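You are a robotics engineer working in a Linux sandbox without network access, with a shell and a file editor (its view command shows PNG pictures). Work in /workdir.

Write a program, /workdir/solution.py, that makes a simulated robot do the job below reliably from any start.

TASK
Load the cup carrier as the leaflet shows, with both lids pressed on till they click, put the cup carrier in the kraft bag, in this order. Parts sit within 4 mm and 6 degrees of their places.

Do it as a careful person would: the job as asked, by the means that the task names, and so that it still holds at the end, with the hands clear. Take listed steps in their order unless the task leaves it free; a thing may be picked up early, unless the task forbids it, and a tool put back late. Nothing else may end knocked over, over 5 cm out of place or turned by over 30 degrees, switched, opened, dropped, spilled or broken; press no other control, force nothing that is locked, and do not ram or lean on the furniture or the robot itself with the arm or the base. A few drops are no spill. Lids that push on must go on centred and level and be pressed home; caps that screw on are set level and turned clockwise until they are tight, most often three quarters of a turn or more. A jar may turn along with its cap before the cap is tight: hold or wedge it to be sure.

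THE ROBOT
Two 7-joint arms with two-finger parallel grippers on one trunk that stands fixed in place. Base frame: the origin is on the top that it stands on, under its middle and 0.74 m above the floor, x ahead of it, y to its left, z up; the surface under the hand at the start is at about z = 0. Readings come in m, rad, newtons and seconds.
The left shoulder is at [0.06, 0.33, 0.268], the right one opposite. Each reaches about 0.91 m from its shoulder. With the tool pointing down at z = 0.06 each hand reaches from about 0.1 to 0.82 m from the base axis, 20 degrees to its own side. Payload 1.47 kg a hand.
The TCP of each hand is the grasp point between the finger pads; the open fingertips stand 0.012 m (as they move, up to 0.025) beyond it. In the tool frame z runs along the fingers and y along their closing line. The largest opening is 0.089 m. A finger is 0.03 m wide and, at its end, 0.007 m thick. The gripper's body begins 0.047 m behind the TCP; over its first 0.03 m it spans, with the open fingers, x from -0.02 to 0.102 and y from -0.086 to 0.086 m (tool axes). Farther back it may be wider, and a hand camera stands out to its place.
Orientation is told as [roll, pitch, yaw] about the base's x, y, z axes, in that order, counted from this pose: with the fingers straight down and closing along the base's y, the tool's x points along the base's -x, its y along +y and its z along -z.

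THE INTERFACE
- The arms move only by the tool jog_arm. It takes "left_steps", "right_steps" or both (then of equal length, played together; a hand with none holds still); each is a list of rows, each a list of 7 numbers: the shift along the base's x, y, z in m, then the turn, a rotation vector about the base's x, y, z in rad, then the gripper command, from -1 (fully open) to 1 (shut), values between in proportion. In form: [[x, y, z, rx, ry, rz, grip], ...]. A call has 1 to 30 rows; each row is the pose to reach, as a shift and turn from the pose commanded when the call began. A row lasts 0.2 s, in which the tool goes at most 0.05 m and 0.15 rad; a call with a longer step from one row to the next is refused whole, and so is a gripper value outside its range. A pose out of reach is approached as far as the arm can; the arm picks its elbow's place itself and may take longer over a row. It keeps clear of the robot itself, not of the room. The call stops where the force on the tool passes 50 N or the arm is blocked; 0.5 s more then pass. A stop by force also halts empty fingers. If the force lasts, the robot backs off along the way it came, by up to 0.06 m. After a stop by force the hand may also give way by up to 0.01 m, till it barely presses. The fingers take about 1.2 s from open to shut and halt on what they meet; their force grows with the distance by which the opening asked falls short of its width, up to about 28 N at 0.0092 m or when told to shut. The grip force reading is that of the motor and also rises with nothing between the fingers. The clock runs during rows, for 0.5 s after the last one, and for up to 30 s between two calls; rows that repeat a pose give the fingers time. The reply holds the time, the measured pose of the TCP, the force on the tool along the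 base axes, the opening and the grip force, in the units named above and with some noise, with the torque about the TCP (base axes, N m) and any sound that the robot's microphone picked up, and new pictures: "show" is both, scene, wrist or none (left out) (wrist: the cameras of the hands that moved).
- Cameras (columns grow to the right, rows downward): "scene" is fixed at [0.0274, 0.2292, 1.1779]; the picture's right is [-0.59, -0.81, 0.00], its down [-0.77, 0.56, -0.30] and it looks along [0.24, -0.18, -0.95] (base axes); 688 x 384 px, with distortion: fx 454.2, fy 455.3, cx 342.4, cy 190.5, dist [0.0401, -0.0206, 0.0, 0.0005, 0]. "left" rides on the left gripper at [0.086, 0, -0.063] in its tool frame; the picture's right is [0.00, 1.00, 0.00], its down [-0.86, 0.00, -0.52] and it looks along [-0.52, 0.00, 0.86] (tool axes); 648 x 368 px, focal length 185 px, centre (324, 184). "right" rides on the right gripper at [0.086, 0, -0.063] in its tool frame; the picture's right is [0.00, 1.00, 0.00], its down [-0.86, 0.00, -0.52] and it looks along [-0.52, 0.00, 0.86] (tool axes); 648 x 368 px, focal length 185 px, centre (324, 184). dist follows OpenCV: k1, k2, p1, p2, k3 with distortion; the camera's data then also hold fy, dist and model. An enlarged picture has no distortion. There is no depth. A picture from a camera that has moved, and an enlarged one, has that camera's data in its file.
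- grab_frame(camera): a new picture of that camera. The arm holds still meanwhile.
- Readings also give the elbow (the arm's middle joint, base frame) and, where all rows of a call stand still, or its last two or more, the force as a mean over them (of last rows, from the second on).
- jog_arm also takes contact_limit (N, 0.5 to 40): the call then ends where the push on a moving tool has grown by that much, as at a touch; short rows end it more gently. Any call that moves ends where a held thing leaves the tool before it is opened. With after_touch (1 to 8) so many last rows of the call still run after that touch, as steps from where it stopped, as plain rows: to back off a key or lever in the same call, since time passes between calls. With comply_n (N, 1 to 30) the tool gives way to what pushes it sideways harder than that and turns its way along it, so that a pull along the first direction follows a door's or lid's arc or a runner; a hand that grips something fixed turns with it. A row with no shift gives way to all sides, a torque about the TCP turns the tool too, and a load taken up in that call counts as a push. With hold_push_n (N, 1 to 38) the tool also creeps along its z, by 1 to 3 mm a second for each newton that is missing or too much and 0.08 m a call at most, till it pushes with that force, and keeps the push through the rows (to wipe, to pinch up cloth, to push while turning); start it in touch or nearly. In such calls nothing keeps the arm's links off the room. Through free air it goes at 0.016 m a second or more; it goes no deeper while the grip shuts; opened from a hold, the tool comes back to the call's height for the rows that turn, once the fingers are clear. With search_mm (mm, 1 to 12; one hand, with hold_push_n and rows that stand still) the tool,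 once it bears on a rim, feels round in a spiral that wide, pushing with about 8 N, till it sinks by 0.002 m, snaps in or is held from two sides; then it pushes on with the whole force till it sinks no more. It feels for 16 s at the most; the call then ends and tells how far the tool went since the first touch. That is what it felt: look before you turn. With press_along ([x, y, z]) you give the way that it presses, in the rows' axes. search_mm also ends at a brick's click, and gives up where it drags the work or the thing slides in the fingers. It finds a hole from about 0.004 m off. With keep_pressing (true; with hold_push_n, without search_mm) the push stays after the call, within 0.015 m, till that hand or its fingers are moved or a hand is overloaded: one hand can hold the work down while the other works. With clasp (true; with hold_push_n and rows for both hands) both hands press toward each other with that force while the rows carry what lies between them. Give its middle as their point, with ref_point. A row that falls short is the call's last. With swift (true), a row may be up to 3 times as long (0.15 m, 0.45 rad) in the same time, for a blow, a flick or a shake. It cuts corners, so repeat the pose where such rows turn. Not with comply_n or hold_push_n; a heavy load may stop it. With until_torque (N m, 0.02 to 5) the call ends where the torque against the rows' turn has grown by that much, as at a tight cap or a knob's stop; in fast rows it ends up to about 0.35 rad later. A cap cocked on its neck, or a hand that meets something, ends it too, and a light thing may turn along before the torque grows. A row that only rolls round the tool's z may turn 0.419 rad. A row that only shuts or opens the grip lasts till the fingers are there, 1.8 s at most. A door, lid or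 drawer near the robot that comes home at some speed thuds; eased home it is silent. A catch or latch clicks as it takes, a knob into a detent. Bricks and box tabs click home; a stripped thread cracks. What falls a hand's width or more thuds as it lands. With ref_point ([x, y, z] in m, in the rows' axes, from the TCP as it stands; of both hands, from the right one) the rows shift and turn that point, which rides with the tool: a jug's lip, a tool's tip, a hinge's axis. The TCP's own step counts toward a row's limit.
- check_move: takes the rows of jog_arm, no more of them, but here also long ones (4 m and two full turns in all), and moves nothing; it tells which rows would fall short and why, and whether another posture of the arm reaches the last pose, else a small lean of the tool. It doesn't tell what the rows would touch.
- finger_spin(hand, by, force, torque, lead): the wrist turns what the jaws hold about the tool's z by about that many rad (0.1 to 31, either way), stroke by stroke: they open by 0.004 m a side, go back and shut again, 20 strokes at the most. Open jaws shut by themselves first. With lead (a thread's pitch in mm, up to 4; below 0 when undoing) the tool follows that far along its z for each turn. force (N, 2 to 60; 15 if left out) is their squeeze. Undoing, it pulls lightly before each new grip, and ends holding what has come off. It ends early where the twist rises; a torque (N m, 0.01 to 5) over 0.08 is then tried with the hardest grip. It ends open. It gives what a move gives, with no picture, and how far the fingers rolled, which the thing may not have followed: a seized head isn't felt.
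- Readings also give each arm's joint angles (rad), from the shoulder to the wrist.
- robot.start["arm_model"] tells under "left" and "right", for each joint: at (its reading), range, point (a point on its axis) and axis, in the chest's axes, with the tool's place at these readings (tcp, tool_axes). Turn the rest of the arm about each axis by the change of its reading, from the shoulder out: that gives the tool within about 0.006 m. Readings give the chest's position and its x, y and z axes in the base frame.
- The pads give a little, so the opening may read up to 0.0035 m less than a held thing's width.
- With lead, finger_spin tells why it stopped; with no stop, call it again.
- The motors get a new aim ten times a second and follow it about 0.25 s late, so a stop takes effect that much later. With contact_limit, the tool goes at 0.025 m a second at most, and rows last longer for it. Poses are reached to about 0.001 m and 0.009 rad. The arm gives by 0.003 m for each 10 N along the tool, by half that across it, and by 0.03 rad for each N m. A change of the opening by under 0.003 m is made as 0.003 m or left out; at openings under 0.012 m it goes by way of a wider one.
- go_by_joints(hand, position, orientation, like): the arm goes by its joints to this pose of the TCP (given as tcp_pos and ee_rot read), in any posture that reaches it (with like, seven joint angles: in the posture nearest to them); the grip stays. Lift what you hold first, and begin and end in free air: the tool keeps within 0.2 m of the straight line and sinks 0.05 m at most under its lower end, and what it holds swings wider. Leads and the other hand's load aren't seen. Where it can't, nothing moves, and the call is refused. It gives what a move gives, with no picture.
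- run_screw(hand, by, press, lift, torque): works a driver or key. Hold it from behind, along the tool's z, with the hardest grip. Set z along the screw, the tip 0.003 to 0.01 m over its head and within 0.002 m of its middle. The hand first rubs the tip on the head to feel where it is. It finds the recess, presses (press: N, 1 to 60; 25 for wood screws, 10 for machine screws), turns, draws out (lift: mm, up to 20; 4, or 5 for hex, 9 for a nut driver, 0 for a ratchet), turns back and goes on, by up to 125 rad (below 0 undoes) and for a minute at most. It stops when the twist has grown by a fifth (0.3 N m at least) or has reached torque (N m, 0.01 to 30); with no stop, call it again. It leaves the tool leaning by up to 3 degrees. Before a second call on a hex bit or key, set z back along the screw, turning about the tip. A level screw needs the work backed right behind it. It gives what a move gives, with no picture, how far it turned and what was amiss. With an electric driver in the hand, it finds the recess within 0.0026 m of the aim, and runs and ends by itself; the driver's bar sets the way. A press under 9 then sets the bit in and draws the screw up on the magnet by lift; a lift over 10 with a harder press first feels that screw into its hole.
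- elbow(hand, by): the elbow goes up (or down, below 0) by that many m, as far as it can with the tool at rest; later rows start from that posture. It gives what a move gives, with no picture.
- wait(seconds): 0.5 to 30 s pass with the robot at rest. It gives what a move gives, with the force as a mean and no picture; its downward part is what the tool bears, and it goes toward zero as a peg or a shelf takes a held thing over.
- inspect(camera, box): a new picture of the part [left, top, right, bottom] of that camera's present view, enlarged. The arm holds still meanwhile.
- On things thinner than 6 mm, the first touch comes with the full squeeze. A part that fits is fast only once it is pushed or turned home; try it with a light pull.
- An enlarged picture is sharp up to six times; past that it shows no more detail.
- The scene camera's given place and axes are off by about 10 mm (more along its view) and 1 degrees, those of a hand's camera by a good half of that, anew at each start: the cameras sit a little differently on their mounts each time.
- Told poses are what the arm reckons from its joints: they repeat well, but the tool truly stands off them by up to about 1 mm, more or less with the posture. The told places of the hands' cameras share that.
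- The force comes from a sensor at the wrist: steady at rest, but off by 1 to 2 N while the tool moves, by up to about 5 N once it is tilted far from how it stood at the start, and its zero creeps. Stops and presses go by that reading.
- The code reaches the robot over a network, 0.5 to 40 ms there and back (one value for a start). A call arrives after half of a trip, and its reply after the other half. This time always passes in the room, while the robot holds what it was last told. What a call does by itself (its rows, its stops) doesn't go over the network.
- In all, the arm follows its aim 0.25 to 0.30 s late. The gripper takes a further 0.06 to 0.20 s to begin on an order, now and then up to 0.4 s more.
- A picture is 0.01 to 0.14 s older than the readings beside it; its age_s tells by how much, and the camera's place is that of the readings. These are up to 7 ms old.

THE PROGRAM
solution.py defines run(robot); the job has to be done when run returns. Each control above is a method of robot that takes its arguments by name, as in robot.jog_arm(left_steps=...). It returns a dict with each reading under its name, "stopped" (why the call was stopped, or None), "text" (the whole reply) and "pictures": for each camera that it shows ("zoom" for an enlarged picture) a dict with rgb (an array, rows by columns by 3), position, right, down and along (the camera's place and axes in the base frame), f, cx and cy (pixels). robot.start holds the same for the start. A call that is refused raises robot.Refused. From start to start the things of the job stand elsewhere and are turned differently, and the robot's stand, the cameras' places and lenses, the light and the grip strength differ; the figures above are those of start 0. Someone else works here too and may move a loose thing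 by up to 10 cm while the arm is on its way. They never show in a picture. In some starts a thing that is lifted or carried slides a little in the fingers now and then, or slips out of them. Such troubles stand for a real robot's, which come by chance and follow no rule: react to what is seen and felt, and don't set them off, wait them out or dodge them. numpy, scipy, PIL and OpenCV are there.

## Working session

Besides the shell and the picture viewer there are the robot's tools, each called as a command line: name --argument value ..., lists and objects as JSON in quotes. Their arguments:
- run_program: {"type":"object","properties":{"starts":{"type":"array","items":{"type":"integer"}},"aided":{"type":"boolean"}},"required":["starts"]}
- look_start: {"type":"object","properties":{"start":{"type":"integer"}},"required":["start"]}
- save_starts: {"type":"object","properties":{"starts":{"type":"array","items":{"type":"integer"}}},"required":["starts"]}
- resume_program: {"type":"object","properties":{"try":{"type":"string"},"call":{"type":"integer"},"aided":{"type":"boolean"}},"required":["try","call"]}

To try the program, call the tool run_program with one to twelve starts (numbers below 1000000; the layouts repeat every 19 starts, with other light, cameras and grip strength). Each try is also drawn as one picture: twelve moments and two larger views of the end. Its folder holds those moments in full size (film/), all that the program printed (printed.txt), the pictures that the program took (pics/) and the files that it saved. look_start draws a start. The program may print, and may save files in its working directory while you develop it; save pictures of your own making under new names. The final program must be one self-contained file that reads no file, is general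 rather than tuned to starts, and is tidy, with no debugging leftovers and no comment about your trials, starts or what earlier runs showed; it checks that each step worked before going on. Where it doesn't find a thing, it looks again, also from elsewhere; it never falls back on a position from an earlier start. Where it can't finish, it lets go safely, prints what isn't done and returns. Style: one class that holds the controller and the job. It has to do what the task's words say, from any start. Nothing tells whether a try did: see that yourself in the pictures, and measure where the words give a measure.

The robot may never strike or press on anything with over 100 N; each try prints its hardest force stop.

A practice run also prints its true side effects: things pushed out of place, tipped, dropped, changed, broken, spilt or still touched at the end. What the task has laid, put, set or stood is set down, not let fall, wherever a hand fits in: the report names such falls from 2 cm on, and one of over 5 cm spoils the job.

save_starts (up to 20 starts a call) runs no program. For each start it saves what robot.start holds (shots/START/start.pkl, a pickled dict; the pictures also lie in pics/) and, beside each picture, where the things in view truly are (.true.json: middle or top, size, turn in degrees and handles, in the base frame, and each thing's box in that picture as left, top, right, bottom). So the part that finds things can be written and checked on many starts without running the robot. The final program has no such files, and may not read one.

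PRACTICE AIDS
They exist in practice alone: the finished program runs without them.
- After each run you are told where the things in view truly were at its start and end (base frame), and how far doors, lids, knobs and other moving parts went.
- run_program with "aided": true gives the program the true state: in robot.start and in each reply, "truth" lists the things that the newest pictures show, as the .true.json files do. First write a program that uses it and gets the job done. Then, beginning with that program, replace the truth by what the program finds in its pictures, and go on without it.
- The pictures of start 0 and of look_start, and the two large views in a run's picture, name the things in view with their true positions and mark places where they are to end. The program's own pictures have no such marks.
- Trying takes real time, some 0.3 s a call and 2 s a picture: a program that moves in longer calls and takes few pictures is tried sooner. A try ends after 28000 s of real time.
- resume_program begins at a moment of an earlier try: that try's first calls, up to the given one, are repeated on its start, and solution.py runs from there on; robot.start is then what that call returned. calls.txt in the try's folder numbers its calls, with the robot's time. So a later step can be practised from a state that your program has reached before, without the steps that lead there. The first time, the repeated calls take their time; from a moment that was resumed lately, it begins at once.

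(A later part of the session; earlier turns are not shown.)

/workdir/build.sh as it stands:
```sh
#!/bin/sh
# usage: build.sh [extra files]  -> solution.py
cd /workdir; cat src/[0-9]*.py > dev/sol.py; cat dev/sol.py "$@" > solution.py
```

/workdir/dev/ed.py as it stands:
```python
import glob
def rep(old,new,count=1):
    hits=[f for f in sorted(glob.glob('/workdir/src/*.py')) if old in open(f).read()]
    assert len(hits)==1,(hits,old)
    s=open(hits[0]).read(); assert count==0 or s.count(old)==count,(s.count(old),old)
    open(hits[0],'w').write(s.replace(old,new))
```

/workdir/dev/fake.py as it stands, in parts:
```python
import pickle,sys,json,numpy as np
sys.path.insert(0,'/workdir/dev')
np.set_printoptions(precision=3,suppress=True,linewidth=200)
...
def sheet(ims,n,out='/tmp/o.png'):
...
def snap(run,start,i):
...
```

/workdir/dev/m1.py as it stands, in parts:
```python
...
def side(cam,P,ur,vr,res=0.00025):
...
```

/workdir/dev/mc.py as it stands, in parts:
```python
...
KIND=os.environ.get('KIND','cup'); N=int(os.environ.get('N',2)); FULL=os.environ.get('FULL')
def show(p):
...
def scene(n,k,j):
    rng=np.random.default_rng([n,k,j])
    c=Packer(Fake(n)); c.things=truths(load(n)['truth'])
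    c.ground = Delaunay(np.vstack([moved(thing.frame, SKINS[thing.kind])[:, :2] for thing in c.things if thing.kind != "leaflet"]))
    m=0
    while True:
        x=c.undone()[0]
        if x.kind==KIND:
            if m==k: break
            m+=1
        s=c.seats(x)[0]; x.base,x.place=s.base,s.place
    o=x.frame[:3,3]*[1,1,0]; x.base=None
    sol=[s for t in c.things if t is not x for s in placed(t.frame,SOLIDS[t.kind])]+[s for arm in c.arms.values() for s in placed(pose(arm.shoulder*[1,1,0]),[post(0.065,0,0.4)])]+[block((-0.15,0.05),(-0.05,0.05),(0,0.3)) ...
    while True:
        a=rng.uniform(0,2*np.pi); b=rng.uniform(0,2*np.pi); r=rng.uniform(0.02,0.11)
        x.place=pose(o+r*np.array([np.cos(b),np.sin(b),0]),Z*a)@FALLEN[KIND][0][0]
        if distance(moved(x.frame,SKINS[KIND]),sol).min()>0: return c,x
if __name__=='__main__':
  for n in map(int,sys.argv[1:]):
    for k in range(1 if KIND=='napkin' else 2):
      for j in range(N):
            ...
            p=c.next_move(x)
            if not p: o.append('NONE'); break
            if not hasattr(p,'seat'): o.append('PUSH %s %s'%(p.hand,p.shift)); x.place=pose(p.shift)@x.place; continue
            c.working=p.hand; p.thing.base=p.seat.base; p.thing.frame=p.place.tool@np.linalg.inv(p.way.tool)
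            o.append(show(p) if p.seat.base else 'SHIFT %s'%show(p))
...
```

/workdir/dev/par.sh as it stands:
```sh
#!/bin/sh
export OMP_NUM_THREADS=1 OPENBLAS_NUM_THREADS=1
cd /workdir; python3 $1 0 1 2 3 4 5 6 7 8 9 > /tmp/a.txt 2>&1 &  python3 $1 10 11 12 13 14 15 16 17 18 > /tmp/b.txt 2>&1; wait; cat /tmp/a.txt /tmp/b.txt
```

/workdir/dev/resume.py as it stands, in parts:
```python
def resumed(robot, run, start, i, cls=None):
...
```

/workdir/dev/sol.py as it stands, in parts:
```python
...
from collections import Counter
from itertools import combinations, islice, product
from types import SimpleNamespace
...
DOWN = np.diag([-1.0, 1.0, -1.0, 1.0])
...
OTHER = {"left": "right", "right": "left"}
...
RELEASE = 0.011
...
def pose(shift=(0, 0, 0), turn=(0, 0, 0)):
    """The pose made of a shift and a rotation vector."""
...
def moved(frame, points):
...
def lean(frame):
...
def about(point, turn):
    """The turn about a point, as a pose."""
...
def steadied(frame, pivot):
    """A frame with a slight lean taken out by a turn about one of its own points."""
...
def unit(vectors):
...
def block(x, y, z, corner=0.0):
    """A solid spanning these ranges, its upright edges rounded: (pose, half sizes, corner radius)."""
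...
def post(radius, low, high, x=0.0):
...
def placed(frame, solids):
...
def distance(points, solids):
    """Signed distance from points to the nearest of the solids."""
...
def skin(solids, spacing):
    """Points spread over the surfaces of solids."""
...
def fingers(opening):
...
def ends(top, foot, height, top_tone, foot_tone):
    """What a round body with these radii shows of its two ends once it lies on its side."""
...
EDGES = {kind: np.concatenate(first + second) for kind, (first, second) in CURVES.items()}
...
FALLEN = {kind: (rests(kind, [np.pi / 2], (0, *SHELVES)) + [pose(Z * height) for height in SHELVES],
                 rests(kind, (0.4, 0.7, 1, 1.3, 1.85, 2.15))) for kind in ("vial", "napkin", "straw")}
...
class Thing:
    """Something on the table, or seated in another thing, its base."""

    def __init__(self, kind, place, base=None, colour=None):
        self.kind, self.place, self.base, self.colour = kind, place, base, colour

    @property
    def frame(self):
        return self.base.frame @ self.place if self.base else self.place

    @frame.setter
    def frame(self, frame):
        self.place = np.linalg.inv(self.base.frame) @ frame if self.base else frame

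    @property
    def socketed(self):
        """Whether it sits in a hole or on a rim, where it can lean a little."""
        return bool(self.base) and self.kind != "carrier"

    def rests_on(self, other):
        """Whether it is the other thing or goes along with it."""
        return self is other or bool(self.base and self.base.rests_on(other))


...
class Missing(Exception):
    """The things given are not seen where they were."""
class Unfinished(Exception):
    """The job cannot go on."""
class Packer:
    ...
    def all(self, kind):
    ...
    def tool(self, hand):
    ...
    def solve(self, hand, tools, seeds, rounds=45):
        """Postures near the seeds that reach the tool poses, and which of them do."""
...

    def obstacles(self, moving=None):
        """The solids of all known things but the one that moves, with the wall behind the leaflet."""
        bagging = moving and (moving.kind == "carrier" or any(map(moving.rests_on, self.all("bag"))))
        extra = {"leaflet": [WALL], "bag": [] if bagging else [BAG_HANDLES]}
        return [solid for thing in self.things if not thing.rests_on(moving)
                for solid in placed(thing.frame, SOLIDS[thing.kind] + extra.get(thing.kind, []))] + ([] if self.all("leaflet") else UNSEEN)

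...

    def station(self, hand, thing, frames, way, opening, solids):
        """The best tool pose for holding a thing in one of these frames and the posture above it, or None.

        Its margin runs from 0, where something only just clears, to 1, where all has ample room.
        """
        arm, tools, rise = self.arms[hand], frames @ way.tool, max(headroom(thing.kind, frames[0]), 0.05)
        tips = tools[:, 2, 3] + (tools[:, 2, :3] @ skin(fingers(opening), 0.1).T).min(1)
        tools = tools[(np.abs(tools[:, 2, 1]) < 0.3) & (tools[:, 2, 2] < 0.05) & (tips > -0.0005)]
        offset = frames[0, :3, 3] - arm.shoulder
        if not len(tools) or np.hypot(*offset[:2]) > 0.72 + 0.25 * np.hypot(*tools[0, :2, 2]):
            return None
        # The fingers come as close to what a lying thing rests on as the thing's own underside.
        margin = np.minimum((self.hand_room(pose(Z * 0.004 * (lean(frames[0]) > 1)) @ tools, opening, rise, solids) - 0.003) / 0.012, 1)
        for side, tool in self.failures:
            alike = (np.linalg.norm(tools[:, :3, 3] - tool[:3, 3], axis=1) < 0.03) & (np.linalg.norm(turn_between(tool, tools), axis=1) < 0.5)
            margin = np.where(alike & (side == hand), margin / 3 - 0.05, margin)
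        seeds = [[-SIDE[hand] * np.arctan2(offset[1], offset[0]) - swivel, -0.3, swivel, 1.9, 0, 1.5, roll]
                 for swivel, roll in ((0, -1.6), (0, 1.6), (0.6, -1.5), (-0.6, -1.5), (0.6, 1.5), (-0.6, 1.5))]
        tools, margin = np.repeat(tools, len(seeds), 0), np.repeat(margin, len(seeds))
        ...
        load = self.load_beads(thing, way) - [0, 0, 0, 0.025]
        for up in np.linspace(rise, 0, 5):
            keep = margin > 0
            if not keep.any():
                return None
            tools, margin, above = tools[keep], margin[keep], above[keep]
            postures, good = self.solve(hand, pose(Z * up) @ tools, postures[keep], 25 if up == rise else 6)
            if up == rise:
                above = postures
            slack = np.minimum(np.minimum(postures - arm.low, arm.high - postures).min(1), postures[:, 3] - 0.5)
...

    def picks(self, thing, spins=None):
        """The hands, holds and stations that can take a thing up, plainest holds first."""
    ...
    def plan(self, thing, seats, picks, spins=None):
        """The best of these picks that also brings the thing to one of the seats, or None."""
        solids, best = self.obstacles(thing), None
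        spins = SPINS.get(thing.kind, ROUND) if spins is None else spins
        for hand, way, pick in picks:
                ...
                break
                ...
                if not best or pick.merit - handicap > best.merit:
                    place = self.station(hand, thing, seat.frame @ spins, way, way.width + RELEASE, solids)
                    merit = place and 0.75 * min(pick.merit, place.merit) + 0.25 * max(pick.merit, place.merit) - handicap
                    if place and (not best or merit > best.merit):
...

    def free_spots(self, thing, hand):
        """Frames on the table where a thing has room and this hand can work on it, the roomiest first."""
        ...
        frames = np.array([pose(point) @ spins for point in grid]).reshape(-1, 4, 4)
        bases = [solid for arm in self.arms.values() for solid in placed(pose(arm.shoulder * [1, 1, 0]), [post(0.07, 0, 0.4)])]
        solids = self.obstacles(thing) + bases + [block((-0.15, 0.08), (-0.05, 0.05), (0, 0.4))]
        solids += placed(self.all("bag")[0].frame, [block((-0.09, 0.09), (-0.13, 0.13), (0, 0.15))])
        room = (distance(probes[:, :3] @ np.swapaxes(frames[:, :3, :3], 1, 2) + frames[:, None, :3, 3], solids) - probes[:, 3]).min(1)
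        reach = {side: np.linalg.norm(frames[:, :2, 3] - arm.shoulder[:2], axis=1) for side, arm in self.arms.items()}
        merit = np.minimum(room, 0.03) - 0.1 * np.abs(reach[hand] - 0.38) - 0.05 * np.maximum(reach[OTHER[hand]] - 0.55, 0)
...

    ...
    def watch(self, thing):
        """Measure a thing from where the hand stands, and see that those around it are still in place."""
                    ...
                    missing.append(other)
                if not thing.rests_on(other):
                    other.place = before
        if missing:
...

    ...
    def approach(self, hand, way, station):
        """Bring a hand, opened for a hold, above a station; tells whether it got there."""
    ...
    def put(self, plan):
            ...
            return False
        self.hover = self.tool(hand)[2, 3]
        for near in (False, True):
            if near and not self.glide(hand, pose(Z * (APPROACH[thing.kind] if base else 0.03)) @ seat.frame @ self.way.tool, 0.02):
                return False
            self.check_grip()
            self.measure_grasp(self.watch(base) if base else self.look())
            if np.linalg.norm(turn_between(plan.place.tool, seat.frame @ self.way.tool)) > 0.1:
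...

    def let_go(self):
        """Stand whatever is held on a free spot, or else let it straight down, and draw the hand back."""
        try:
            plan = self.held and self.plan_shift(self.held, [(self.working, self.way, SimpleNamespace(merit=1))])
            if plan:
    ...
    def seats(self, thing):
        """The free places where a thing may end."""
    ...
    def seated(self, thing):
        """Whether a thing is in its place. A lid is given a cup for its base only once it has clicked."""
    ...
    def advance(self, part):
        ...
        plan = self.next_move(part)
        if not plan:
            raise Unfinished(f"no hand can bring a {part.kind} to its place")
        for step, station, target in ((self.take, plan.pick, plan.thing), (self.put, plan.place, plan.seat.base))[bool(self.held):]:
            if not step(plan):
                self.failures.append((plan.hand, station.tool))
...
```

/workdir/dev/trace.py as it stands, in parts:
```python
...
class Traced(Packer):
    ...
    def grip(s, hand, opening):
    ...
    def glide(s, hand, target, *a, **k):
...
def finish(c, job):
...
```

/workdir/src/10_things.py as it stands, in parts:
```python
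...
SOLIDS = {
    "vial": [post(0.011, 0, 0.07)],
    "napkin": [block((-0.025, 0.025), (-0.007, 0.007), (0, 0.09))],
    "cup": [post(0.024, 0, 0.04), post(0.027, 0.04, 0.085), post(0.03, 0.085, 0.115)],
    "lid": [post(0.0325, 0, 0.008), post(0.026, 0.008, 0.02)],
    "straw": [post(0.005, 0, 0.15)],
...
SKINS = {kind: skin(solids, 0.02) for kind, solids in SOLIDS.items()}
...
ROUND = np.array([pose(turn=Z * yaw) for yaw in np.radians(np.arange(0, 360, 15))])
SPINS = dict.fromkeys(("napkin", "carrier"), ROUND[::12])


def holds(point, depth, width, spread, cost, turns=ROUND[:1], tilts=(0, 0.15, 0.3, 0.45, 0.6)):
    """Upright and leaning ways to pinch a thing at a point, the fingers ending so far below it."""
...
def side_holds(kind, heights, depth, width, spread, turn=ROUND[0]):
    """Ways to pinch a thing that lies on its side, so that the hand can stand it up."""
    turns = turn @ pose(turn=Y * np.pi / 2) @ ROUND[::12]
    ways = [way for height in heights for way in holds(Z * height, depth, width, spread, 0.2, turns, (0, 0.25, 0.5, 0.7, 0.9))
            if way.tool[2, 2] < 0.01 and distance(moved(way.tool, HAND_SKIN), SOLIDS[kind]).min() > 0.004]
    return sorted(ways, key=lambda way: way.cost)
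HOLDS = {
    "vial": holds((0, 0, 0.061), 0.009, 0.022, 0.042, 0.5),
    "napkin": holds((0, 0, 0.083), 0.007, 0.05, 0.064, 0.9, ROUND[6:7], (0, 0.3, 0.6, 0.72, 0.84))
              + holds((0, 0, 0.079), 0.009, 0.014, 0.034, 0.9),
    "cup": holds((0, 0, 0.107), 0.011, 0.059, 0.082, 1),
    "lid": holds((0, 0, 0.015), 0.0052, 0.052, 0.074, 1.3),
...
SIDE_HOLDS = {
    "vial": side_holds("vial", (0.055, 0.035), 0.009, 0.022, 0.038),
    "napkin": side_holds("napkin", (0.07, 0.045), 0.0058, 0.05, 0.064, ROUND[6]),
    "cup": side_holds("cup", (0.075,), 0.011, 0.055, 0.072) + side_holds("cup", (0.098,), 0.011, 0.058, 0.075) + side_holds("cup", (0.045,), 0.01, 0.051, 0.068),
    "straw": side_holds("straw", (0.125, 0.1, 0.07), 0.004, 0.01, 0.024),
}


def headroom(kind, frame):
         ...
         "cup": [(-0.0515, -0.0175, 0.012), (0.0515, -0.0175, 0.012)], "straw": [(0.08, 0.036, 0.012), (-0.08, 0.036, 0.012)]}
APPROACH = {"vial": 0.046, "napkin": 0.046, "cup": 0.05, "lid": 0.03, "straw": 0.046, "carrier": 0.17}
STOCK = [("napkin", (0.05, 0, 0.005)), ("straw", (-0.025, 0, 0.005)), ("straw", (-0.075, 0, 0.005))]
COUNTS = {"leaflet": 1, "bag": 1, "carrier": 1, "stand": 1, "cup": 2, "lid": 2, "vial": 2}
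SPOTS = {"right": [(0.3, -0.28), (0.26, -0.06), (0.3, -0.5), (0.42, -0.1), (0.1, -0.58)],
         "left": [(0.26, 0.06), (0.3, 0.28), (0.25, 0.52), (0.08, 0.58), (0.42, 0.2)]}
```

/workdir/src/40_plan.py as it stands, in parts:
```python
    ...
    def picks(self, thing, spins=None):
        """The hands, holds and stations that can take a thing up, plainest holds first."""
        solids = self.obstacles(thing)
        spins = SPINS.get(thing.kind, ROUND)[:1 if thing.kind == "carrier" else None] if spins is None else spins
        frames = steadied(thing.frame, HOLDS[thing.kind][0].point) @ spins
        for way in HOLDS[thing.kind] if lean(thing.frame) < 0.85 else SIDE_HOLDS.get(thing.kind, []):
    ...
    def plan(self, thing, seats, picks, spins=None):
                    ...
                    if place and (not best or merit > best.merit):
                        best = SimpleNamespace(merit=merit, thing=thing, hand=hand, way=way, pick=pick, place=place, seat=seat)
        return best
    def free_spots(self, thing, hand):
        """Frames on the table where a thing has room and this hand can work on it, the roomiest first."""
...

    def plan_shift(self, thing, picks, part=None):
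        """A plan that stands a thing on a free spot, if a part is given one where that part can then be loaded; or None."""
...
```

```bash
cd /workdir; cat > /tmp/t5.py <<'E'
import sys,time; sys.path.insert(0,'dev')
from mc import *
c,S=snap(34,24,2); x=c.things[S['part']]; print(x.frame)
print([(w.point[2],np.degrees(lean(w.tool@DOWN)).round(),w.tool[:3,0].round(1)) for w in SIDE_HOLDS['vial']])
for h,w,p in c.picks(x): print(h,w.point,np.degrees(lean(p.tool@DOWN)).round(),p.margin.round(2),p.above)
frames=steadied(x.frame,HOLDS['vial'][0].point)@ROUND
for w in SIDE_HOLDS['vial']:
    tools=frames@w.tool
    tips = tools[:, 2, 3] + (tools[:, 2, :3] @ skin(fingers(w.spread), 0.1).T).min(1)
    k=(np.abs(tools[:, 2, 1]) < 0.3) & (tools[:, 2, 2] < 0.05)
    print(tools[k,2,1],tips[k]*1e3)
E
python3 /tmp/t5.py
```

```text
[[ 0.103  0.    -0.995  0.319]
 [-0.995  0.    -0.103  0.422]
 [-0.     1.     0.     0.011]
 [ 0.     0.     0.     1.   ]]
[(np.float64(0.055), np.float64(90.0), array([-0.,  0.,  1.])), (np.float64(0.055), np.float64(90.0), array([ 0., -0., -1.])), (np.float64(0.035), np.float64(90.0), array([-0.,  0.,  1.])), (np.float64(0.035), np.float64(90.0), array([ 0., -0., -1.])), (np.float64(0.055), np.float64(76.0), array([-0.2,  0. ,  1. ])), (np.float64(0.055), np.float64(76.0), array([ 0.2, -0. , -1. ])), (np.float64(0.035), np.float64(76.0), array([-0.2,  0. ,  1. ])), (np.float64(0.035), np.float64(76.0), array([ 0.2, -0. , -1. ])), (np.float64(0.055), np.float64(61.0), array([-0.5,  0. ,  0.9])), (np.float64(0.055), np.float64(61.0), array([ 0.5, -0. , -0.9])), (np.float64(0.035), np.float64(61.0), array([-0.5,  0. ,  0.9])), (np.float64(0.035), np.float64(61.0), array([ 0.5, -0. , -0.9])), (np.float64(0.055), np.float64(50.0), array([-0.6,  0. ,  0.8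])), (np.float64(0.055), np.float64(50.0), array([ 0.6, -0. , -0.8])), (np.float64(0.035), np.float64(50.0), array([-0.6,  0. ,  0.8])), (np.float64(0.035), np.float64(50.0), array([ 0.6, -0. , -0.8])), (np.float64(0.055), np.float64(38.0), array([-0.8,  0. ,  0.6])), (np.float64(0.055), np.float64(38.0), array([ 0.8, -0. , -0.6])), (np.float64(0.035), np.float64(38.0), array([-0.8,  0. ,  0.6])), (np.float64(0.035), np.float64(38.0), array([ 0.8, -0. , -0.6]))]
left [0.    0.    0.055] 0.0 0.46 [ 0.38  -1.14  -0.583  2.751 -0.527  1.473 -2.87 ]
left [0.    0.    0.055] 0.0 0.42 [ 0.354 -1.125 -0.567  2.754 -0.51   1.46   0.251]
left [0.    0.    0.035] 0.0 0.81 [ 0.404 -1.044 -0.606  2.713 -0.523  1.408 -2.877]
left [0.    0.    0.035] 0.0 0.77 [ 0.377 -1.029 -0.589  2.715 -0.505  1.395  0.245]
[ 0.259  0.    -0.259] [-3.34   3.111 -3.34 ]
[-0.259 -0.     0.259] [-3.34   3.111 -3.34 ]
[ 0.259  0.    -0.259] [-3.34   3.111 -3.34 ]
[-0.259 -0.     0.259] [-3.34   3.111 -3.34 ]
[ 0.259  0.    -0.259] [-3.364  3.086 -3.364]
[-0.259 -0.     0.259] [-3.364  3.086 -3.364]
[ 0.259  0.    -0.259] [-3.364  3.086 -3.364]
[-0.259 -0.     0.259] [-3.364  3.086 -3.364]
[ 0.259  0.    -0.259] [-3.435  3.011 -3.435]
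[-0.259 -0.     0.259] [-3.435  3.011 -3.435]
[ 0.259  0.    -0.259] [-3.435  3.011 -3.435]
[-0.259 -0.     0.259] [-3.435  3.011 -3.435]
[ 0.259  0.    -0.259] [-3.524  2.92  -3.524]
[-0.259 -0.     0.259] [-3.524  2.92  -3.524]
[ 0.259  0.    -0.259] [-3.524  2.92  -3.524]
[-0.259 -0.     0.259] [-3.524  2.92  -3.524]
[ 0.259  0.    -0.259] [-3.636  2.804 -3.636]
[-0.259 -0.     0.259] [-3.636  2.804 -3.636]
[ 0.259  0.    -0.259] [-3.636  2.804 -3.636]
[-0.259 -0.     0.259] [-3.636  2.804 -3.636]
```

```bash
cd /workdir; cat > /tmp/e.py <<'E'
import sys; sys.path.insert(0,'/workdir/dev')
from ed import rep
s=open('/workdir/src/40_plan.py').read()
s=s[:s.index('    def plan_shift(')]+'''    def plan_shift(self, thing, picks, part=None, lying=False):
        """A plan that brings a thing to a free spot, or None.

        If a part is given, it has to be one after which that part can be loaded, or stood up if it is laid down.
        """
        with thing.imagined(pose(-Z)):
            wanted = picks if part in (None, thing) or not picks else list(self.picks(part))
        spots = islice(self.free_spots(thing, max(wanted, key=lambda pick: pick[2].merit)[0]), 5 if lying else 14) if wanted else ()
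        for spot, rest in product(spots, ROUND[::4] @ FALLEN[thing.kind][0][0] if lying else ROUND[:1]):
            shift = self.plan(thing, [Thing(thing.kind, spot @ rest)], picks, ROUND[:1 if thing.kind == "carrier" else None])
            if shift and part:
                with thing.imagined(shift.place.tool @ np.linalg.inv(shift.way.tool)):
                    then = self.plan(part, self.seats(part) + [Thing(part.kind, spot)] * lying, self.picks(part))
            if shift and (not part or then and then.margin > 0.1):
                return shift
        return None

    def moves(self, part):
        """Plans that seat a part, then such that shift it, the carrier or a neighbour so that it can be seated."""
        thing, carrier = self.held or part, self.all("carrier")[0]
        if thing is part:
            yield self.plan(part, self.seats(part), self.picks(part))
        picks, fallen = list(self.picks(thing)), lean(thing.frame) > 0.15
        if picks and not (self.held or fallen or part is carrier):
            yield self.plan_shift(carrier, list(self.picks(carrier)), part)
        yield self.plan_shift(thing, picks, part)
        if fallen and thing.kind in SIDE_HOLDS:
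            yield self.plan_shift(thing, picks, thing, lying=True)
        if fallen or self.held:
            yield self.plan_shift(thing, picks)
        for other in [] if self.held else self.things:
            if other.kind in HOLDS and other is not part and not other.base and np.linalg.norm(other.frame[:2, 3] - part.frame[:2, 3]) < 0.25:
                yield self.plan_shift(other, list(self.picks(other)), part)

    def next_move(self, part):
        """The first move toward seating a part that has some room to spare, else the first of all, else None."""
        first = None
        for plan in filter(None, self.moves(part)):
            if self.held or plan.margin > 0.08:
                return plan
            first = first or plan
        return first
'''
open('/workdir/src/40_plan.py','w').write(s)
rep('''        solids = self.obstacles(thing)
        spins = SPINS.get(thing.kind, ROUND)[:1 if thing.kind == "carrier" else None] if spins is None else spins
''','''        if thing is self.held:
            yield self.working, self.way, SimpleNamespace(merit=1, margin=1)
            return
        solids = self.obstacles(thing)
        spins = SPINS.get(thing.kind, ROUND)[:1 if thing.kind == "carrier" else None] if spins is None else spins
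        if thing.kind in REVERSIBLE and lean(thing.frame) > 1.3:
            spins = np.concatenate([spins, spins @ about(Z * REVERSIBLE[thing.kind] / 2, X * np.pi)])
''')
rep('''best = SimpleNamespace(merit=merit, thing=thing, hand=hand, way=way, pick=pick, place=place, seat=seat)''',
'''best = SimpleNamespace(merit=merit, margin=min(pick.margin, place.margin), thing=thing, hand=hand,
                                               way=way, pick=pick, place=place, seat=seat)''')
rep('''SPINS = dict.fromkeys(("napkin", "carrier"), ROUND[::12])
''','''SPINS = dict.fromkeys(("napkin", "carrier"), ROUND[::12])
# The lengths of the things that look the same from both ends.
REVERSIBLE = {"napkin": 0.09, "straw": 0.15}
''')
rep('''    def rests_on(self, other):''','''    @contextmanager
    def imagined(self, frame):
        """Take it to be in another frame for the time being."""
        before = self.base, self.place
        self.base, self.place = None, frame
        yield
        self.base, self.place = before

    def rests_on(self, other):''')
rep('from itertools import','from contextlib import contextmanager\nfrom itertools import')
rep('self.plan_shift(self.held, [(self.working, self.way, SimpleNamespace(merit=1))])','self.plan_shift(self.held, list(self.picks(self.held)))')
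E
python3 /tmp/e.py; ./build.sh dev/trace.py; cat > /tmp/t5.py <<'E'
import sys,time; sys.path.insert(0,'dev')
from mc import *
for a in ((34,24,2),(33,6,6),(33,4,9)):
    c,S=snap(*a); x=c.things[S['part']]
    for _ in range(4):
        if c.seated(x): break
        t=time.time(); p=c.next_move(x)
        if not p: print('NONE'); break
        c.working=p.hand; p.thing.base=p.seat.base; p.thing.frame=p.place.tool@np.linalg.inv(p.way.tool)
        print(a,show(p),p.seat.base and p.seat.base.kind,p.thing.frame[:3,3],np.degrees(lean(p.thing.frame)).round(),round(time.time()-t))
E
python3 /tmp/t5.py; (FULL=1 N=1 KIND=vial dev/par.sh dev/mc.py > /tmp/mc_vial.txt 2>&1 ); cat /tmp/mc_vial.txt
```

```text
(34, 24, 2) via l0/0 0.8/1.0 None [0.42  0.215 0.011] 90.0 11
(34, 24, 2) via l29/61 1.0/1.0 None [0.42 0.18 0.  ] 0.0 14
(34, 24, 2) via l17/17 1.0/1.0 carrier [ 0.402 -0.068  0.012] 0.0 4
(33, 6, 6) cup r4/15 1.0/1.0 None [ 0.4   -0.022  0.022] 86.0 10
(33, 6, 6) cup l4/90 1.0/0.6 carrier [ 0.255 -0.03   0.012] 0.0 4
(33, 4, 9) nap l0/0 0.3/1.0 None [0.26 0.12 0.  ] 0.0 10
(33, 4, 9) nap l17/17 1.0/0.1 carrier [ 0.34  -0.116  0.012] 0.0 1
Still running in the background as job /tmp/bash_jobs.1000/3fbd29c706fb (pid 6362).
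```

```bash
cat /tmp/bash_jobs.1000/3fbd29c706fb/rc 2>/dev/null; cat /tmp/a.txt /tmp/b.txt; pgrep -af mc.py
```

```text
0
0 0 0 SHIFT via l29/61 1.0/0.9 | via l17/17 1.0/1.0 15
0 1 0 NONE 13
1 0 0 SHIFT via r0/0 0.9/1.0 | SHIFT via l14/76 1.0/1.0 | via l17/17 1.0/1.0 28
1 1 0 NONE 17
2 0 0 SHIFT via l52/38 1.0/1.0 | via l17/17 1.0/1.0 14
2 1 0 SHIFT via l29/61 0.6/0.3 | via l9/9 1.0/0.5 13
3 0 0 SHIFT via l0/0 1.0/1.0 | SHIFT via l40/50 0.5/1.0 | via l17/17 1.0/1.0 29
3 1 0 SHIFT via l40/50 0.9/1.0 | via r17/17 1.0/0.5 18
4 0 0 NONE 33
4 1 0 SHIFT via l0/0 1.0/1.0 | SHIFT via l29/61 1.0/1.0 | via l17/17 1.0/1.0 47
5 0 0 SHIFT via r29/29 0.1/1.0 | SHIFT via l14/76 1.0/0.3 | via l17/17 1.0/1.0 23
5 1 0 SHIFT via l0/0 0.2/1.0 | SHIFT via l29/61 0.7/1.0 | via l17/17 1.0/1.0 30
6 0 0 NONE 22
6 1 0 SHIFT via l14/14 0.9/1.0 | SHIFT via l0/0 1.0/1.0 | SHIFT via l0/0 1.0/1.0 | SHIFT via l0/0 1.0/1.0 247
7 0 0 NONE 37
7 1 0 SHIFT via l0/0 0.2/1.0 | SHIFT via l29/61 1.0/0.6 | via l17/17 1.0/1.0 24
8 0 0 SHIFT via l29/61 1.0/1.0 | via l17/17 1.0/1.0 17
8 1 0 SHIFT via l0/0 1.0/1.0 | SHIFT via l29/61 1.0/1.0 | via l17/17 1.0/1.0 30
9 0 0 SHIFT via l29/61 1.0/0.8 | via l17/17 1.0/1.0 14
9 1 0 SHIFT via l14/14 0.3/0.9 | SHIFT via l29/61 0.5/0.8 | via l17/17 1.0/1.0 29
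10 0 0 NONE 14
10 1 0 NONE 22
11 0 0 SHIFT via l0/0 0.8/1.0 | SHIFT via l29/61 1.0/1.0 | via l17/17 1.0/1.0 26
11 1 0 SHIFT via l29/61 0.5/1.0 | via r17/17 1.0/1.0 13
12 0 0 SHIFT via l0/0 1.0/1.0 | SHIFT via r14/76 0.2/0.5 | via l17/17 1.0/1.0 32
12 1 0 SHIFT via r14/76 0.5/0.5 | via r0/0 1.0/0.2 14
13 0 0 SHIFT via l0/0 0.1/0.0 | SHIFT via r29/61 0.7/1.0 | via r26/26 1.0/0.8 117
13 1 0 SHIFT via l0/0 1.0/0.9 | SHIFT via l29/61 1.0/0.9 | via l26/26 1.0/0.8 29
14 0 0 SHIFT via r29/61 0.9/1.0 | via r17/17 1.0/1.0 13
14 1 0 SHIFT via r29/61 0.9/0.8 | via r17/17 1.0/1.0 11
15 0 0 SHIFT via l14/76 0.8/0.8 | via l17/17 1.0/1.0 14
15 1 0 SHIFT via l14/76 1.0/0.8 | via l17/17 1.0/1.0 10
16 0 0 SHIFT via l14/76 1.0/1.0 | via l17/17 1.0/1.0 9
16 1 0 SHIFT via l0/0 1.0/1.0 | SHIFT via l14/76 1.0/1.0 | via l0/0 1.0/0.3 17
17 0 0 SHIFT via l14/76 1.0/1.0 | via l17/17 1.0/1.0 16
17 1 0 NONE 15
18 0 0 SHIFT via l52/38 1.0/1.0 | via l17/17 1.0/1.0 15
18 1 0 SHIFT via l29/61 0.1/1.0 | via l17/17 1.0/1.0 16
```

```bash
cd /workdir; cat > /tmp/t9.py <<'E'
import sys,time,os; sys.path.insert(0,'dev'); os.environ['KIND']='vial'
from mc import *
import cv2
ims=[]
for n,k in ((0,1),(1,1),(4,0),(6,0),(7,0),(10,0),(10,1),(17,1),(13,0)):
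    c,x=scene(n,k,0); P=list(c.picks(x)); print(n,k,len(P),[(h,w.point[2],int(np.degrees(lean(p.tool@DOWN))),round(p.margin,2)) for h,w,p in P][:6])
    im=np.full((400,400,3),255,np.uint8); o=moved(x.frame,Z*0.035)[:2]
    def px(p): return np.rint(np.c_[200-(p[:,1]-o[1])*800,200-(p[:,0]-o[0])*800]).astype(np.int32)
    for t in c.things:
        if t.kind=='leaflet': 
            pts=moved(t.frame,EDGES['leaflet']['point']); cv2.polylines(im,[cv2.convexHull(px(pts))],True,(0,0,0)); continue
        for s in placed(t.frame,SOLIDS[t.kind]): cv2.polylines(im,[cv2.convexHull(px(skin([s],0.005)))],True,(0,0,255) if t is x else (120,60,0))
        cv2.putText(im,t.kind,tuple(px(t.frame[None,:3,3])[0].tolist()),0,0.35,(0,120,0))
    for a in c.arms.values(): cv2.circle(im,tuple(px(a.shoulder[None])[0].tolist()),55,(0,0,0))
    cv2.circle(im,tuple(px(np.zeros((1,3)))[0].tolist()),40,(0,0,0)); cv2.putText(im,'%d %d'%(n,k),(4,14),0,0.5,(0,0,0)); cv2.rectangle(im,(0,0),(399,399),(0,0,0)); ims.append(im)
sheet(ims,3)
E
python3 /tmp/t9.py
```

```text
0 1 0 []
1 1 0 []
4 0 0 []
6 0 0 []
7 0 0 []
10 0 0 []
10 1 0 []
17 1 0 []
13 0 2 [('left', np.float64(0.035), 0, np.float64(0.13)), ('left', np.float64(0.035), 0, np.float64(0.09))]
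```

View /tmp/o.png

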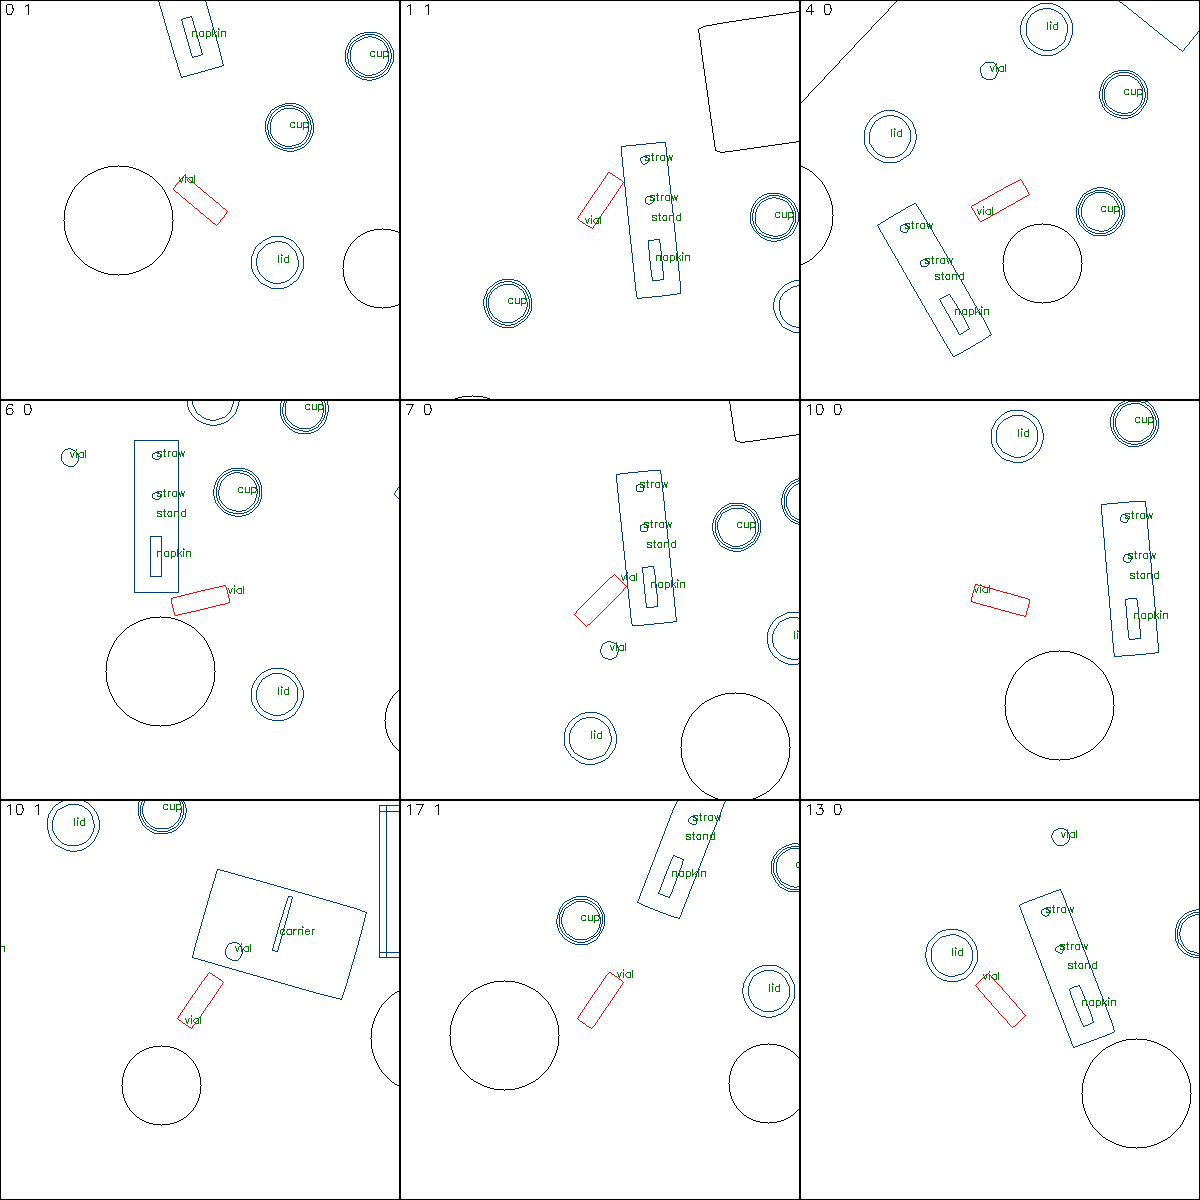

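```bash
cd /workdir; cat > /tmp/e.py <<'E'
import sys; sys.path.insert(0,'/workdir/dev')
from ed import rep
rep('''            if way.tool[2, 2] < 0.01 and distance(''','''            if distance(''')
rep('''"""Ways to pinch a thing that lies on its side, so that the hand can stand it up."""''','''"""Ways to pinch a thing that lies on its side."""''')
rep('''side_holds("vial", (0.055, 0.035), 0.009, 0.022, 0.038),''','''side_holds("vial", (0.055, 0.035), 0.009, 0.022, 0.038) + side_holds("vial", (0.06, 0.012), 0.004, 0.022, 0.034),''')
rep('''    "cup": side_holds("cup", (0.075,), 0.011, 0.055, 0.072) + side_holds("cup", (0.098,), 0.011, 0.058, 0.075) + side_holds("cup", (0.045,), 0.01, 0.051, 0.068),
''','''    "cup": [way for height, width in ((0.075, 0.055), (0.098, 0.058), (0.045, 0.051))
            for way in side_holds("cup", (height,), 0.01, width, width + 0.017)],
''')
rep('''    "straw": side_holds("straw", (0.125, 0.1, 0.07), 0.004, 0.01, 0.024),
}
''','''    "straw": side_holds("straw", (0.125, 0.1, 0.07), 0.004, 0.01, 0.024),
}
PUSHES = holds((0, 0, 0.012), 0.009, 0, 0, 1, tilts=(0, 0.45, 0.8))
''')
rep('''APPROACH = {"vial": 0.046, "napkin": 0.046, "cup": 0.05, "lid": 0.03, "straw": 0.046, "carrier": 0.17}
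''','''APPROACH = {"vial": 0.046, "napkin": 0.046, "cup": 0.05, "lid": 0.03, "straw": 0.046, "carrier": 0.17}
# The carrier comes down between the bag's handles and eases aside the one that leans over the opening.
BAG_ENTRY = np.array([(0.075, 0, 0.29), (0.075, 0, 0.235), (-0.01, 0, 0.265), (0, 0, 0.17), (0, 0, 0.08), (0, 0, 0)])
''')
rep('''    def station(self, hand, thing, frames, way, opening, solids):
        """The best tool pose for holding a thing in one of these frames and the posture above it, or None.

        Its margin runs from 0, where something only just clears, to 1, where all has ample room.
        """''','''    def station(self, hand, thing, frames, way, opening, solids, path=None):
        """The best tool pose for holding a thing in one of these frames and the posture above it, or None.

        The tool comes straight down, unless a path of shifts from that pose is given. The margin runs
        from 0, where something only just clears, to 1, where all has ample room.
        """''')
rep('''        for up in np.linspace(rise, 0, 5):
            keep''','''        for step, shift in enumerate(np.linspace(Z * rise, 0, 5) if path is None else path):
            keep''')
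rep('''self.solve(hand, pose(Z * up) @ tools, postures[keep], 25 if up == rise else 6)
            if up == rise:
''','''self.solve(hand, pose(shift) @ tools, postures[keep], 6 if step else 25)
            if not step:
''')
rep('''                    place = self.station(hand, thing, seat.frame @ spins, way, way.width + RELEASE, solids)
''','''                    place = self.station(hand, thing, seat.frame @ spins, way, way.width + RELEASE, solids, seat.entry)
''')
rep('''    @contextmanager
''','''    @property
    def entry(self):
        """The shifts, in base axes, by which it has to come into its place; None where that is straight down."""
        return BAG_ENTRY @ self.base.frame[:3, :3].T if self.base and self.base.kind == "bag" else None

    @contextmanager
''')
rep('''        bases = [solid for arm in self.arms.values() for solid in placed(pose(arm.shoulder * [1, 1, 0]), [post(0.07, 0, 0.4)])]
        solids = self.obstacles(thing) + bases + [block((-0.15, 0.08), (-0.05, 0.05), (0, 0.4))]
        solids += placed(self.all("bag")[0].frame, [block((-0.09, 0.09), (-0.13, 0.13), (0, 0.15))])
        room = (distance(probes[:, :3] @ np.swapaxes(frames[:, :3, :3], 1, 2) + frames[:, None, :3, 3], solids) - probes[:, 3]).min(1)
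''','''        points = probes[:, :3] @ np.swapaxes(frames[:, :3, :3], 1, 2) + frames[:, None, :3, 3]
        room = (distance(points, self.clutter(thing)) - probes[:, 3]).min(1)
''')
rep('''    def free_spots(self, thing, hand):''','''    def clutter(self, thing):
        """All that takes up room on the table but this thing, the robot's own feet included."""
        feet = [solid for arm in self.arms.values() for solid in placed(pose(arm.shoulder * [1, 1, 0]), [post(0.07, 0, 0.4)])]
        bag = placed(self.all("bag")[0].frame, [block((-0.09, 0.09), (-0.13, 0.13), (0, 0.15))])
        return self.obstacles(thing) + feet + bag + [block((-0.15, 0.06), (-0.05, 0.05), (0, 0.4))]

    def free_spots(self, thing, hand):''')
rep('''        yield self.plan_shift(thing, picks, part)
        if fallen and thing.kind in SIDE_HOLDS:
            yield self.plan_shift(thing, picks, thing, lying=True)
        if fallen or self.held:
            yield self.plan_shift(thing, picks)
''','''        if thing.kind != "straw":
            yield self.plan_shift(thing, picks, part)
            yield (fallen or self.held) and self.plan_shift(thing, picks)
        if fallen and thing.kind in SIDE_HOLDS:
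            yield self.plan_shift(thing, picks, thing, lying=True)
''')
rep('''self.seats(part) + [Thing(part.kind, spot)] * lying, self.picks(part))''','''self.seats(part) + [Thing(part.kind, spot)] * (lying and part.kind != "straw"), self.picks(part))''')
rep('''    def next_move(self, part):''','''    def plan_push(self, thing):
        """The hand, its way and station, and the shift by which shut fingers can push a thing to a roomier place; or None."""
        points, clutter, solids = moved(thing.frame, SKINS[thing.kind]), self.clutter(thing), self.obstacles(thing)
        middle, centre = points.mean(0) * [1, 1, 0], self.ground.points.mean(0)

        def merit(shift):
            reach = min(np.linalg.norm((middle + shift - arm.shoulder)[:2]) for arm in self.arms.values())
            return min(distance(middle + shift + Z * 0.02, clutter), 0.1) - 0.4 * max(abs(reach - 0.43) - 0.12, 0) - 0.05 * np.linalg.norm(shift)

        for shift in sorted(np.vstack([length * ROUND[:, :3, 0] for length in (0.05, 0.1)]), key=merit, reverse=True):
            free = distance(points + np.linspace(0, shift, 6)[:, None], clutter).min(1)
            inward = self.ground.find_simplex((middle + shift)[:2]) >= 0 or shift[:2] @ unit(centre - middle[:2]) > 0.03
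            if not inward or free.min() < min(free[0], 0.004) - 0.001:
                continue
            ray = middle + Z * 0.005 - np.outer(np.arange(0, 0.15, 0.003), unit(shift))
            start = ray[np.argmax(distance(ray, placed(thing.frame, SOLIDS[thing.kind])) > 0.022)] * [1, 1, 0]
            stroke = shift + 0.015 * unit(shift)
            swept = [solid for share in (0, 0.5, 1) for solid in placed(pose(-share * stroke), solids)] + placed(thing.frame, SOLIDS[thing.kind])
            for way, hand in product(PUSHES, (self.working, OTHER[self.working])):
                station = self.station(hand, thing, pose(start) @ ROUND, way, 0, swept, [Z * 0.27, Z * 0.14, Z * 0, stroke / 2, stroke])
                if station:
                    return SimpleNamespace(hand=hand, way=way, station=station, stroke=stroke, shift=shift)
        return None

    def next_move(self, part):''')
rep('''    def let_go(self):''','''    def push(self, thing):
        """Push a thing that no hand can grip to where it has more room, and raise Missing; return if there is no way."""
        plan = not thing.base and self.plan_push(thing)
        if plan:
            hand, tool = plan.hand, plan.station.tool
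            self.failures.append((hand, tool))
            if self.approach(hand, plan.way, plan.station) and self.glide(hand, pose(Z * 0.08) @ tool, 0.02):
                self.watch(thing)
                if self.reach(hand, tool):
                    self.reach(hand, pose(plan.stroke) @ tool)
                    self.glide(hand, pose(-0.01 * unit(plan.stroke)) @ self.tool(hand), 0.005)
                    thing.frame = pose(plan.shift) @ thing.frame
            raise Missing(thing)

    def let_go(self):''')
rep('''        if not plan:
            raise Unfinished(f"no hand''','''        if not plan:
            if not self.held:
                self.push(part)
            raise Unfinished(f"no hand''')
rep('''        self.hover = self.tool(hand)[2, 3]
        for near in (False, True):
''','''        self.hover = self.tool(hand)[2, 3]
        for shift in [] if seat.entry is None else seat.entry[1:3]:
            if not self.glide(hand, pose(shift) @ plan.place.tool, 0.01):
                return False
        for near in (False, True):
''')
rep('''                if not thing.rests_on(other):
                    other.place = before''','''                if not thing.rests_on(other) or other.kind == "bag" and other is not thing:
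                    other.place = before''')
rep('''        bagging = moving and (moving.kind == "carrier" or any(map(moving.rests_on, self.all("bag"))))
''','''        bagging = moving and (into_bag or any(map(moving.rests_on, self.all("bag"))))
''')
rep('def obstacles(self, moving=None):','def obstacles(self, moving=None, into_bag=False):')
rep('''        solids, best = self.obstacles(thing), None
''','''        solids, best = self.obstacles(thing, any(seat.entry is not None for seat in seats)), None
''')
E
python3 /tmp/e.py; ./build.sh dev/trace.py
python3 - <<'E'
s=open('/workdir/dev/mc.py').read()
s=s.replace("""            if not p: o.append('NONE'); break
            if not hasattr(p,'seat'): o.append('PUSH %s %s'%(p.hand,p.shift)); x.place=pose(p.shift)@x.place; continue
""","""            if not p:
                p=c.plan_push(x)
                if not p: o.append('NONE'); break
                o.append('PUSH %s%.0f %.1f %s'%(p.hand[0],np.degrees(lean(p.station.tool@DOWN)),p.station.margin,p.shift[:2])); x.place=pose(p.shift)@x.place; continue
""").replace("for _ in range(4):","for _ in range(6):")
s=s.replace("  for n in map(int,sys.argv[1:]):\n    for k in range(1 if KIND=='napkin' else 2):","  for n in sys.argv[1:]:\n    ks=[int(n.split(':')[1])] if ':' in n else range(1 if KIND=='napkin' else 2); n=int(n.split(':')[0])\n    for k in ks:")
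open('/workdir/dev/mc.py','w').write(s)
E
export OMP_NUM_THREADS=1 OPENBLAS_NUM_THREADS=1 FULL=1 N=1 KIND=vial; (timeout 560 python3 dev/mc.py 0:1 1:1 4:0 6:0 6:1 > /tmp/a.txt 2>&1 & timeout 560 python3 dev/mc.py 7:0 10:0 10:1 17:1 13:0 > /tmp/b.txt 2>&1; wait); cat /tmp/a.txt /tmp/b.txt
```

```text
0 1 0 SHIFT via l32/61 0.3/1.0 | via l17/17 1.0/1.0 18
1 1 0 SHIFT via l15/15 1.0/1.0 | via l53/38 0.8/0.6 34
4 0 0 PUSH r26 0.1 [ 0.035 -0.035] | SHIFT via r21/14 0.1/0.3 | via r0/90 0.1/0.2 126
6 0 0 SHIFT via r15/0 0.2/1.0 | via r0/90 1.0/0.1 40
6 1 0 via l53/38 1.0/0.6 5
7 0 0 via l53/38 0.7/0.6 5
10 0 0 SHIFT via l21/14 0.9/1.0 | via l0/90 1.0/0.2 37
10 1 0 SHIFT car l0/0 1.0/1.0 | via l15/90 0.3/0.2 23
17 1 0 SHIFT via r15/0 0.7/1.0 | via r0/90 1.0/0.2 35
13 0 0 SHIFT via l15/0 0.3/0.7 | via l42/50 0.3/0.2 87
```

```bash
cd /workdir; cat > /tmp/e.py <<'E'
import sys; sys.path.insert(0,'/workdir/dev')
from ed import rep
rep('''        if hand and self.approach(hand, way, pick) and self.glide(hand, pose(Z * 0.04) @ pick.tool, 0.02):
''','''        if hand and self.approach(hand, way, pick):
''')
rep('''            if seen and not upright and abs(unit(straw.frame[:2, 2]) @ pick.tool[:2, 1]) > 0.8 and self.reach(hand, pick.tool):
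                self.grip(hand, 0)
''','''            aligned = seen and not upright and abs(unit(straw.frame[:2, 2]) @ pick.tool[:2, 1]) > 0.8
            if aligned and self.glide(hand, pose(Z * 0.04) @ pick.tool, 0.02) and self.reach(hand, pick.tool):
                self.grip(hand, 0)
''')
rep('for _ in range(5)):\n                print("A straw','for _ in range(7)):\n                print("A straw')
E
python3 /tmp/e.py; grep "advance carrier" runs/034_start26/trace.txt runs/034_start31/trace.txt runs/034_start28/trace.txt
cat > /tmp/x1.py <<'E'

class Shots(Traced):
    def glide(s, hand, target, *a, **k):
        r = super().glide(hand, target, *a, **k)
        if s.holds('carrier'): s.robot.r.grab_frame(camera='scene')
        return r
    def park(s, hand):
        r = super().park(hand); s.robot.r.grab_frame(camera='scene'); return r
def run(robot):
    c = resumed(robot, 34, 26, 9, Shots); finish(c, c.work)
E
./build.sh dev/trace.py dev/resume.py /tmp/x1.py
```

```text
runs/034_start26/trace.txt: 401   489   snap#9 advance carrier
runs/034_start31/trace.txt: 437   555   snap#10 advance carrier
runs/034_start28/trace.txt: 465   562   snap#9 advance carrier
```

resume_program --try "runs/034_start26" --call 401 --aided true

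```text
start 26: the program ran to its end; ended at 601 s after 76 calls; force stops 0; side effects: none; picture: runs/035_start26/film.png
truly, at the start (base frame, m): cup carrier middle [0.211, 0.048, 0.089], turned -129.0 degrees; black tea cup middle [0.367, 0.243, 0.058], turned 180.0 degrees; syrup vial middle [0.172, 0.554, 0.035], turned 86.0 degrees; green tea cup middle [0.335, 0.329, 0.058], turned 35.0 degrees; syrup vial middle [0.181, 0.488, 0.035], turned -119.0 degrees; paper-wrapped straw middle [0.384, 0.451, 0.08], turned -84.0 degrees; paper-wrapped straw middle [0.334, 0.445, 0.08], turned -84.0 degrees; napkin bundle middle [0.26, 0.437, 0.05], turned -174.0 degrees; sip lid middle [0.196, 0.258, 0.01], turned 57.0 degrees; sip lid middle [0.071, 0.512, 0.01], turned -144.0 degrees; kraft bag middle [0.259, -0.21, 0.075]
truly, at the end (base frame, m): cup carrier middle [0.272, -0.211, 0.089], turned 90.0 degrees; black tea cup middle [0.29, -0.262, 0.07], turned -179.0 degrees; syrup vial middle [0.234, -0.26, 0.047], turned -109.0 degrees; green tea cup middle [0.289, -0.16, 0.07], turned 81.0 degrees; syrup vial middle [0.234, -0.162, 0.047], turned -178.0 degrees; paper-wrapped straw middle [0.233, -0.131, 0.087], turned -60.0 degrees; paper-wrapped straw middle [0.236, -0.292, 0.087], turned 149.0 degrees; napkin bundle middle [0.236, -0.211, 0.057], turned -90.0 degrees; sip lid middle [0.29, -0.262, 0.132], turned 43.0 degrees; sip lid middle [0.289, -0.16, 0.132], turned -129.0 degrees; kraft bag middle [0.256, -0.209, 0.075]
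```

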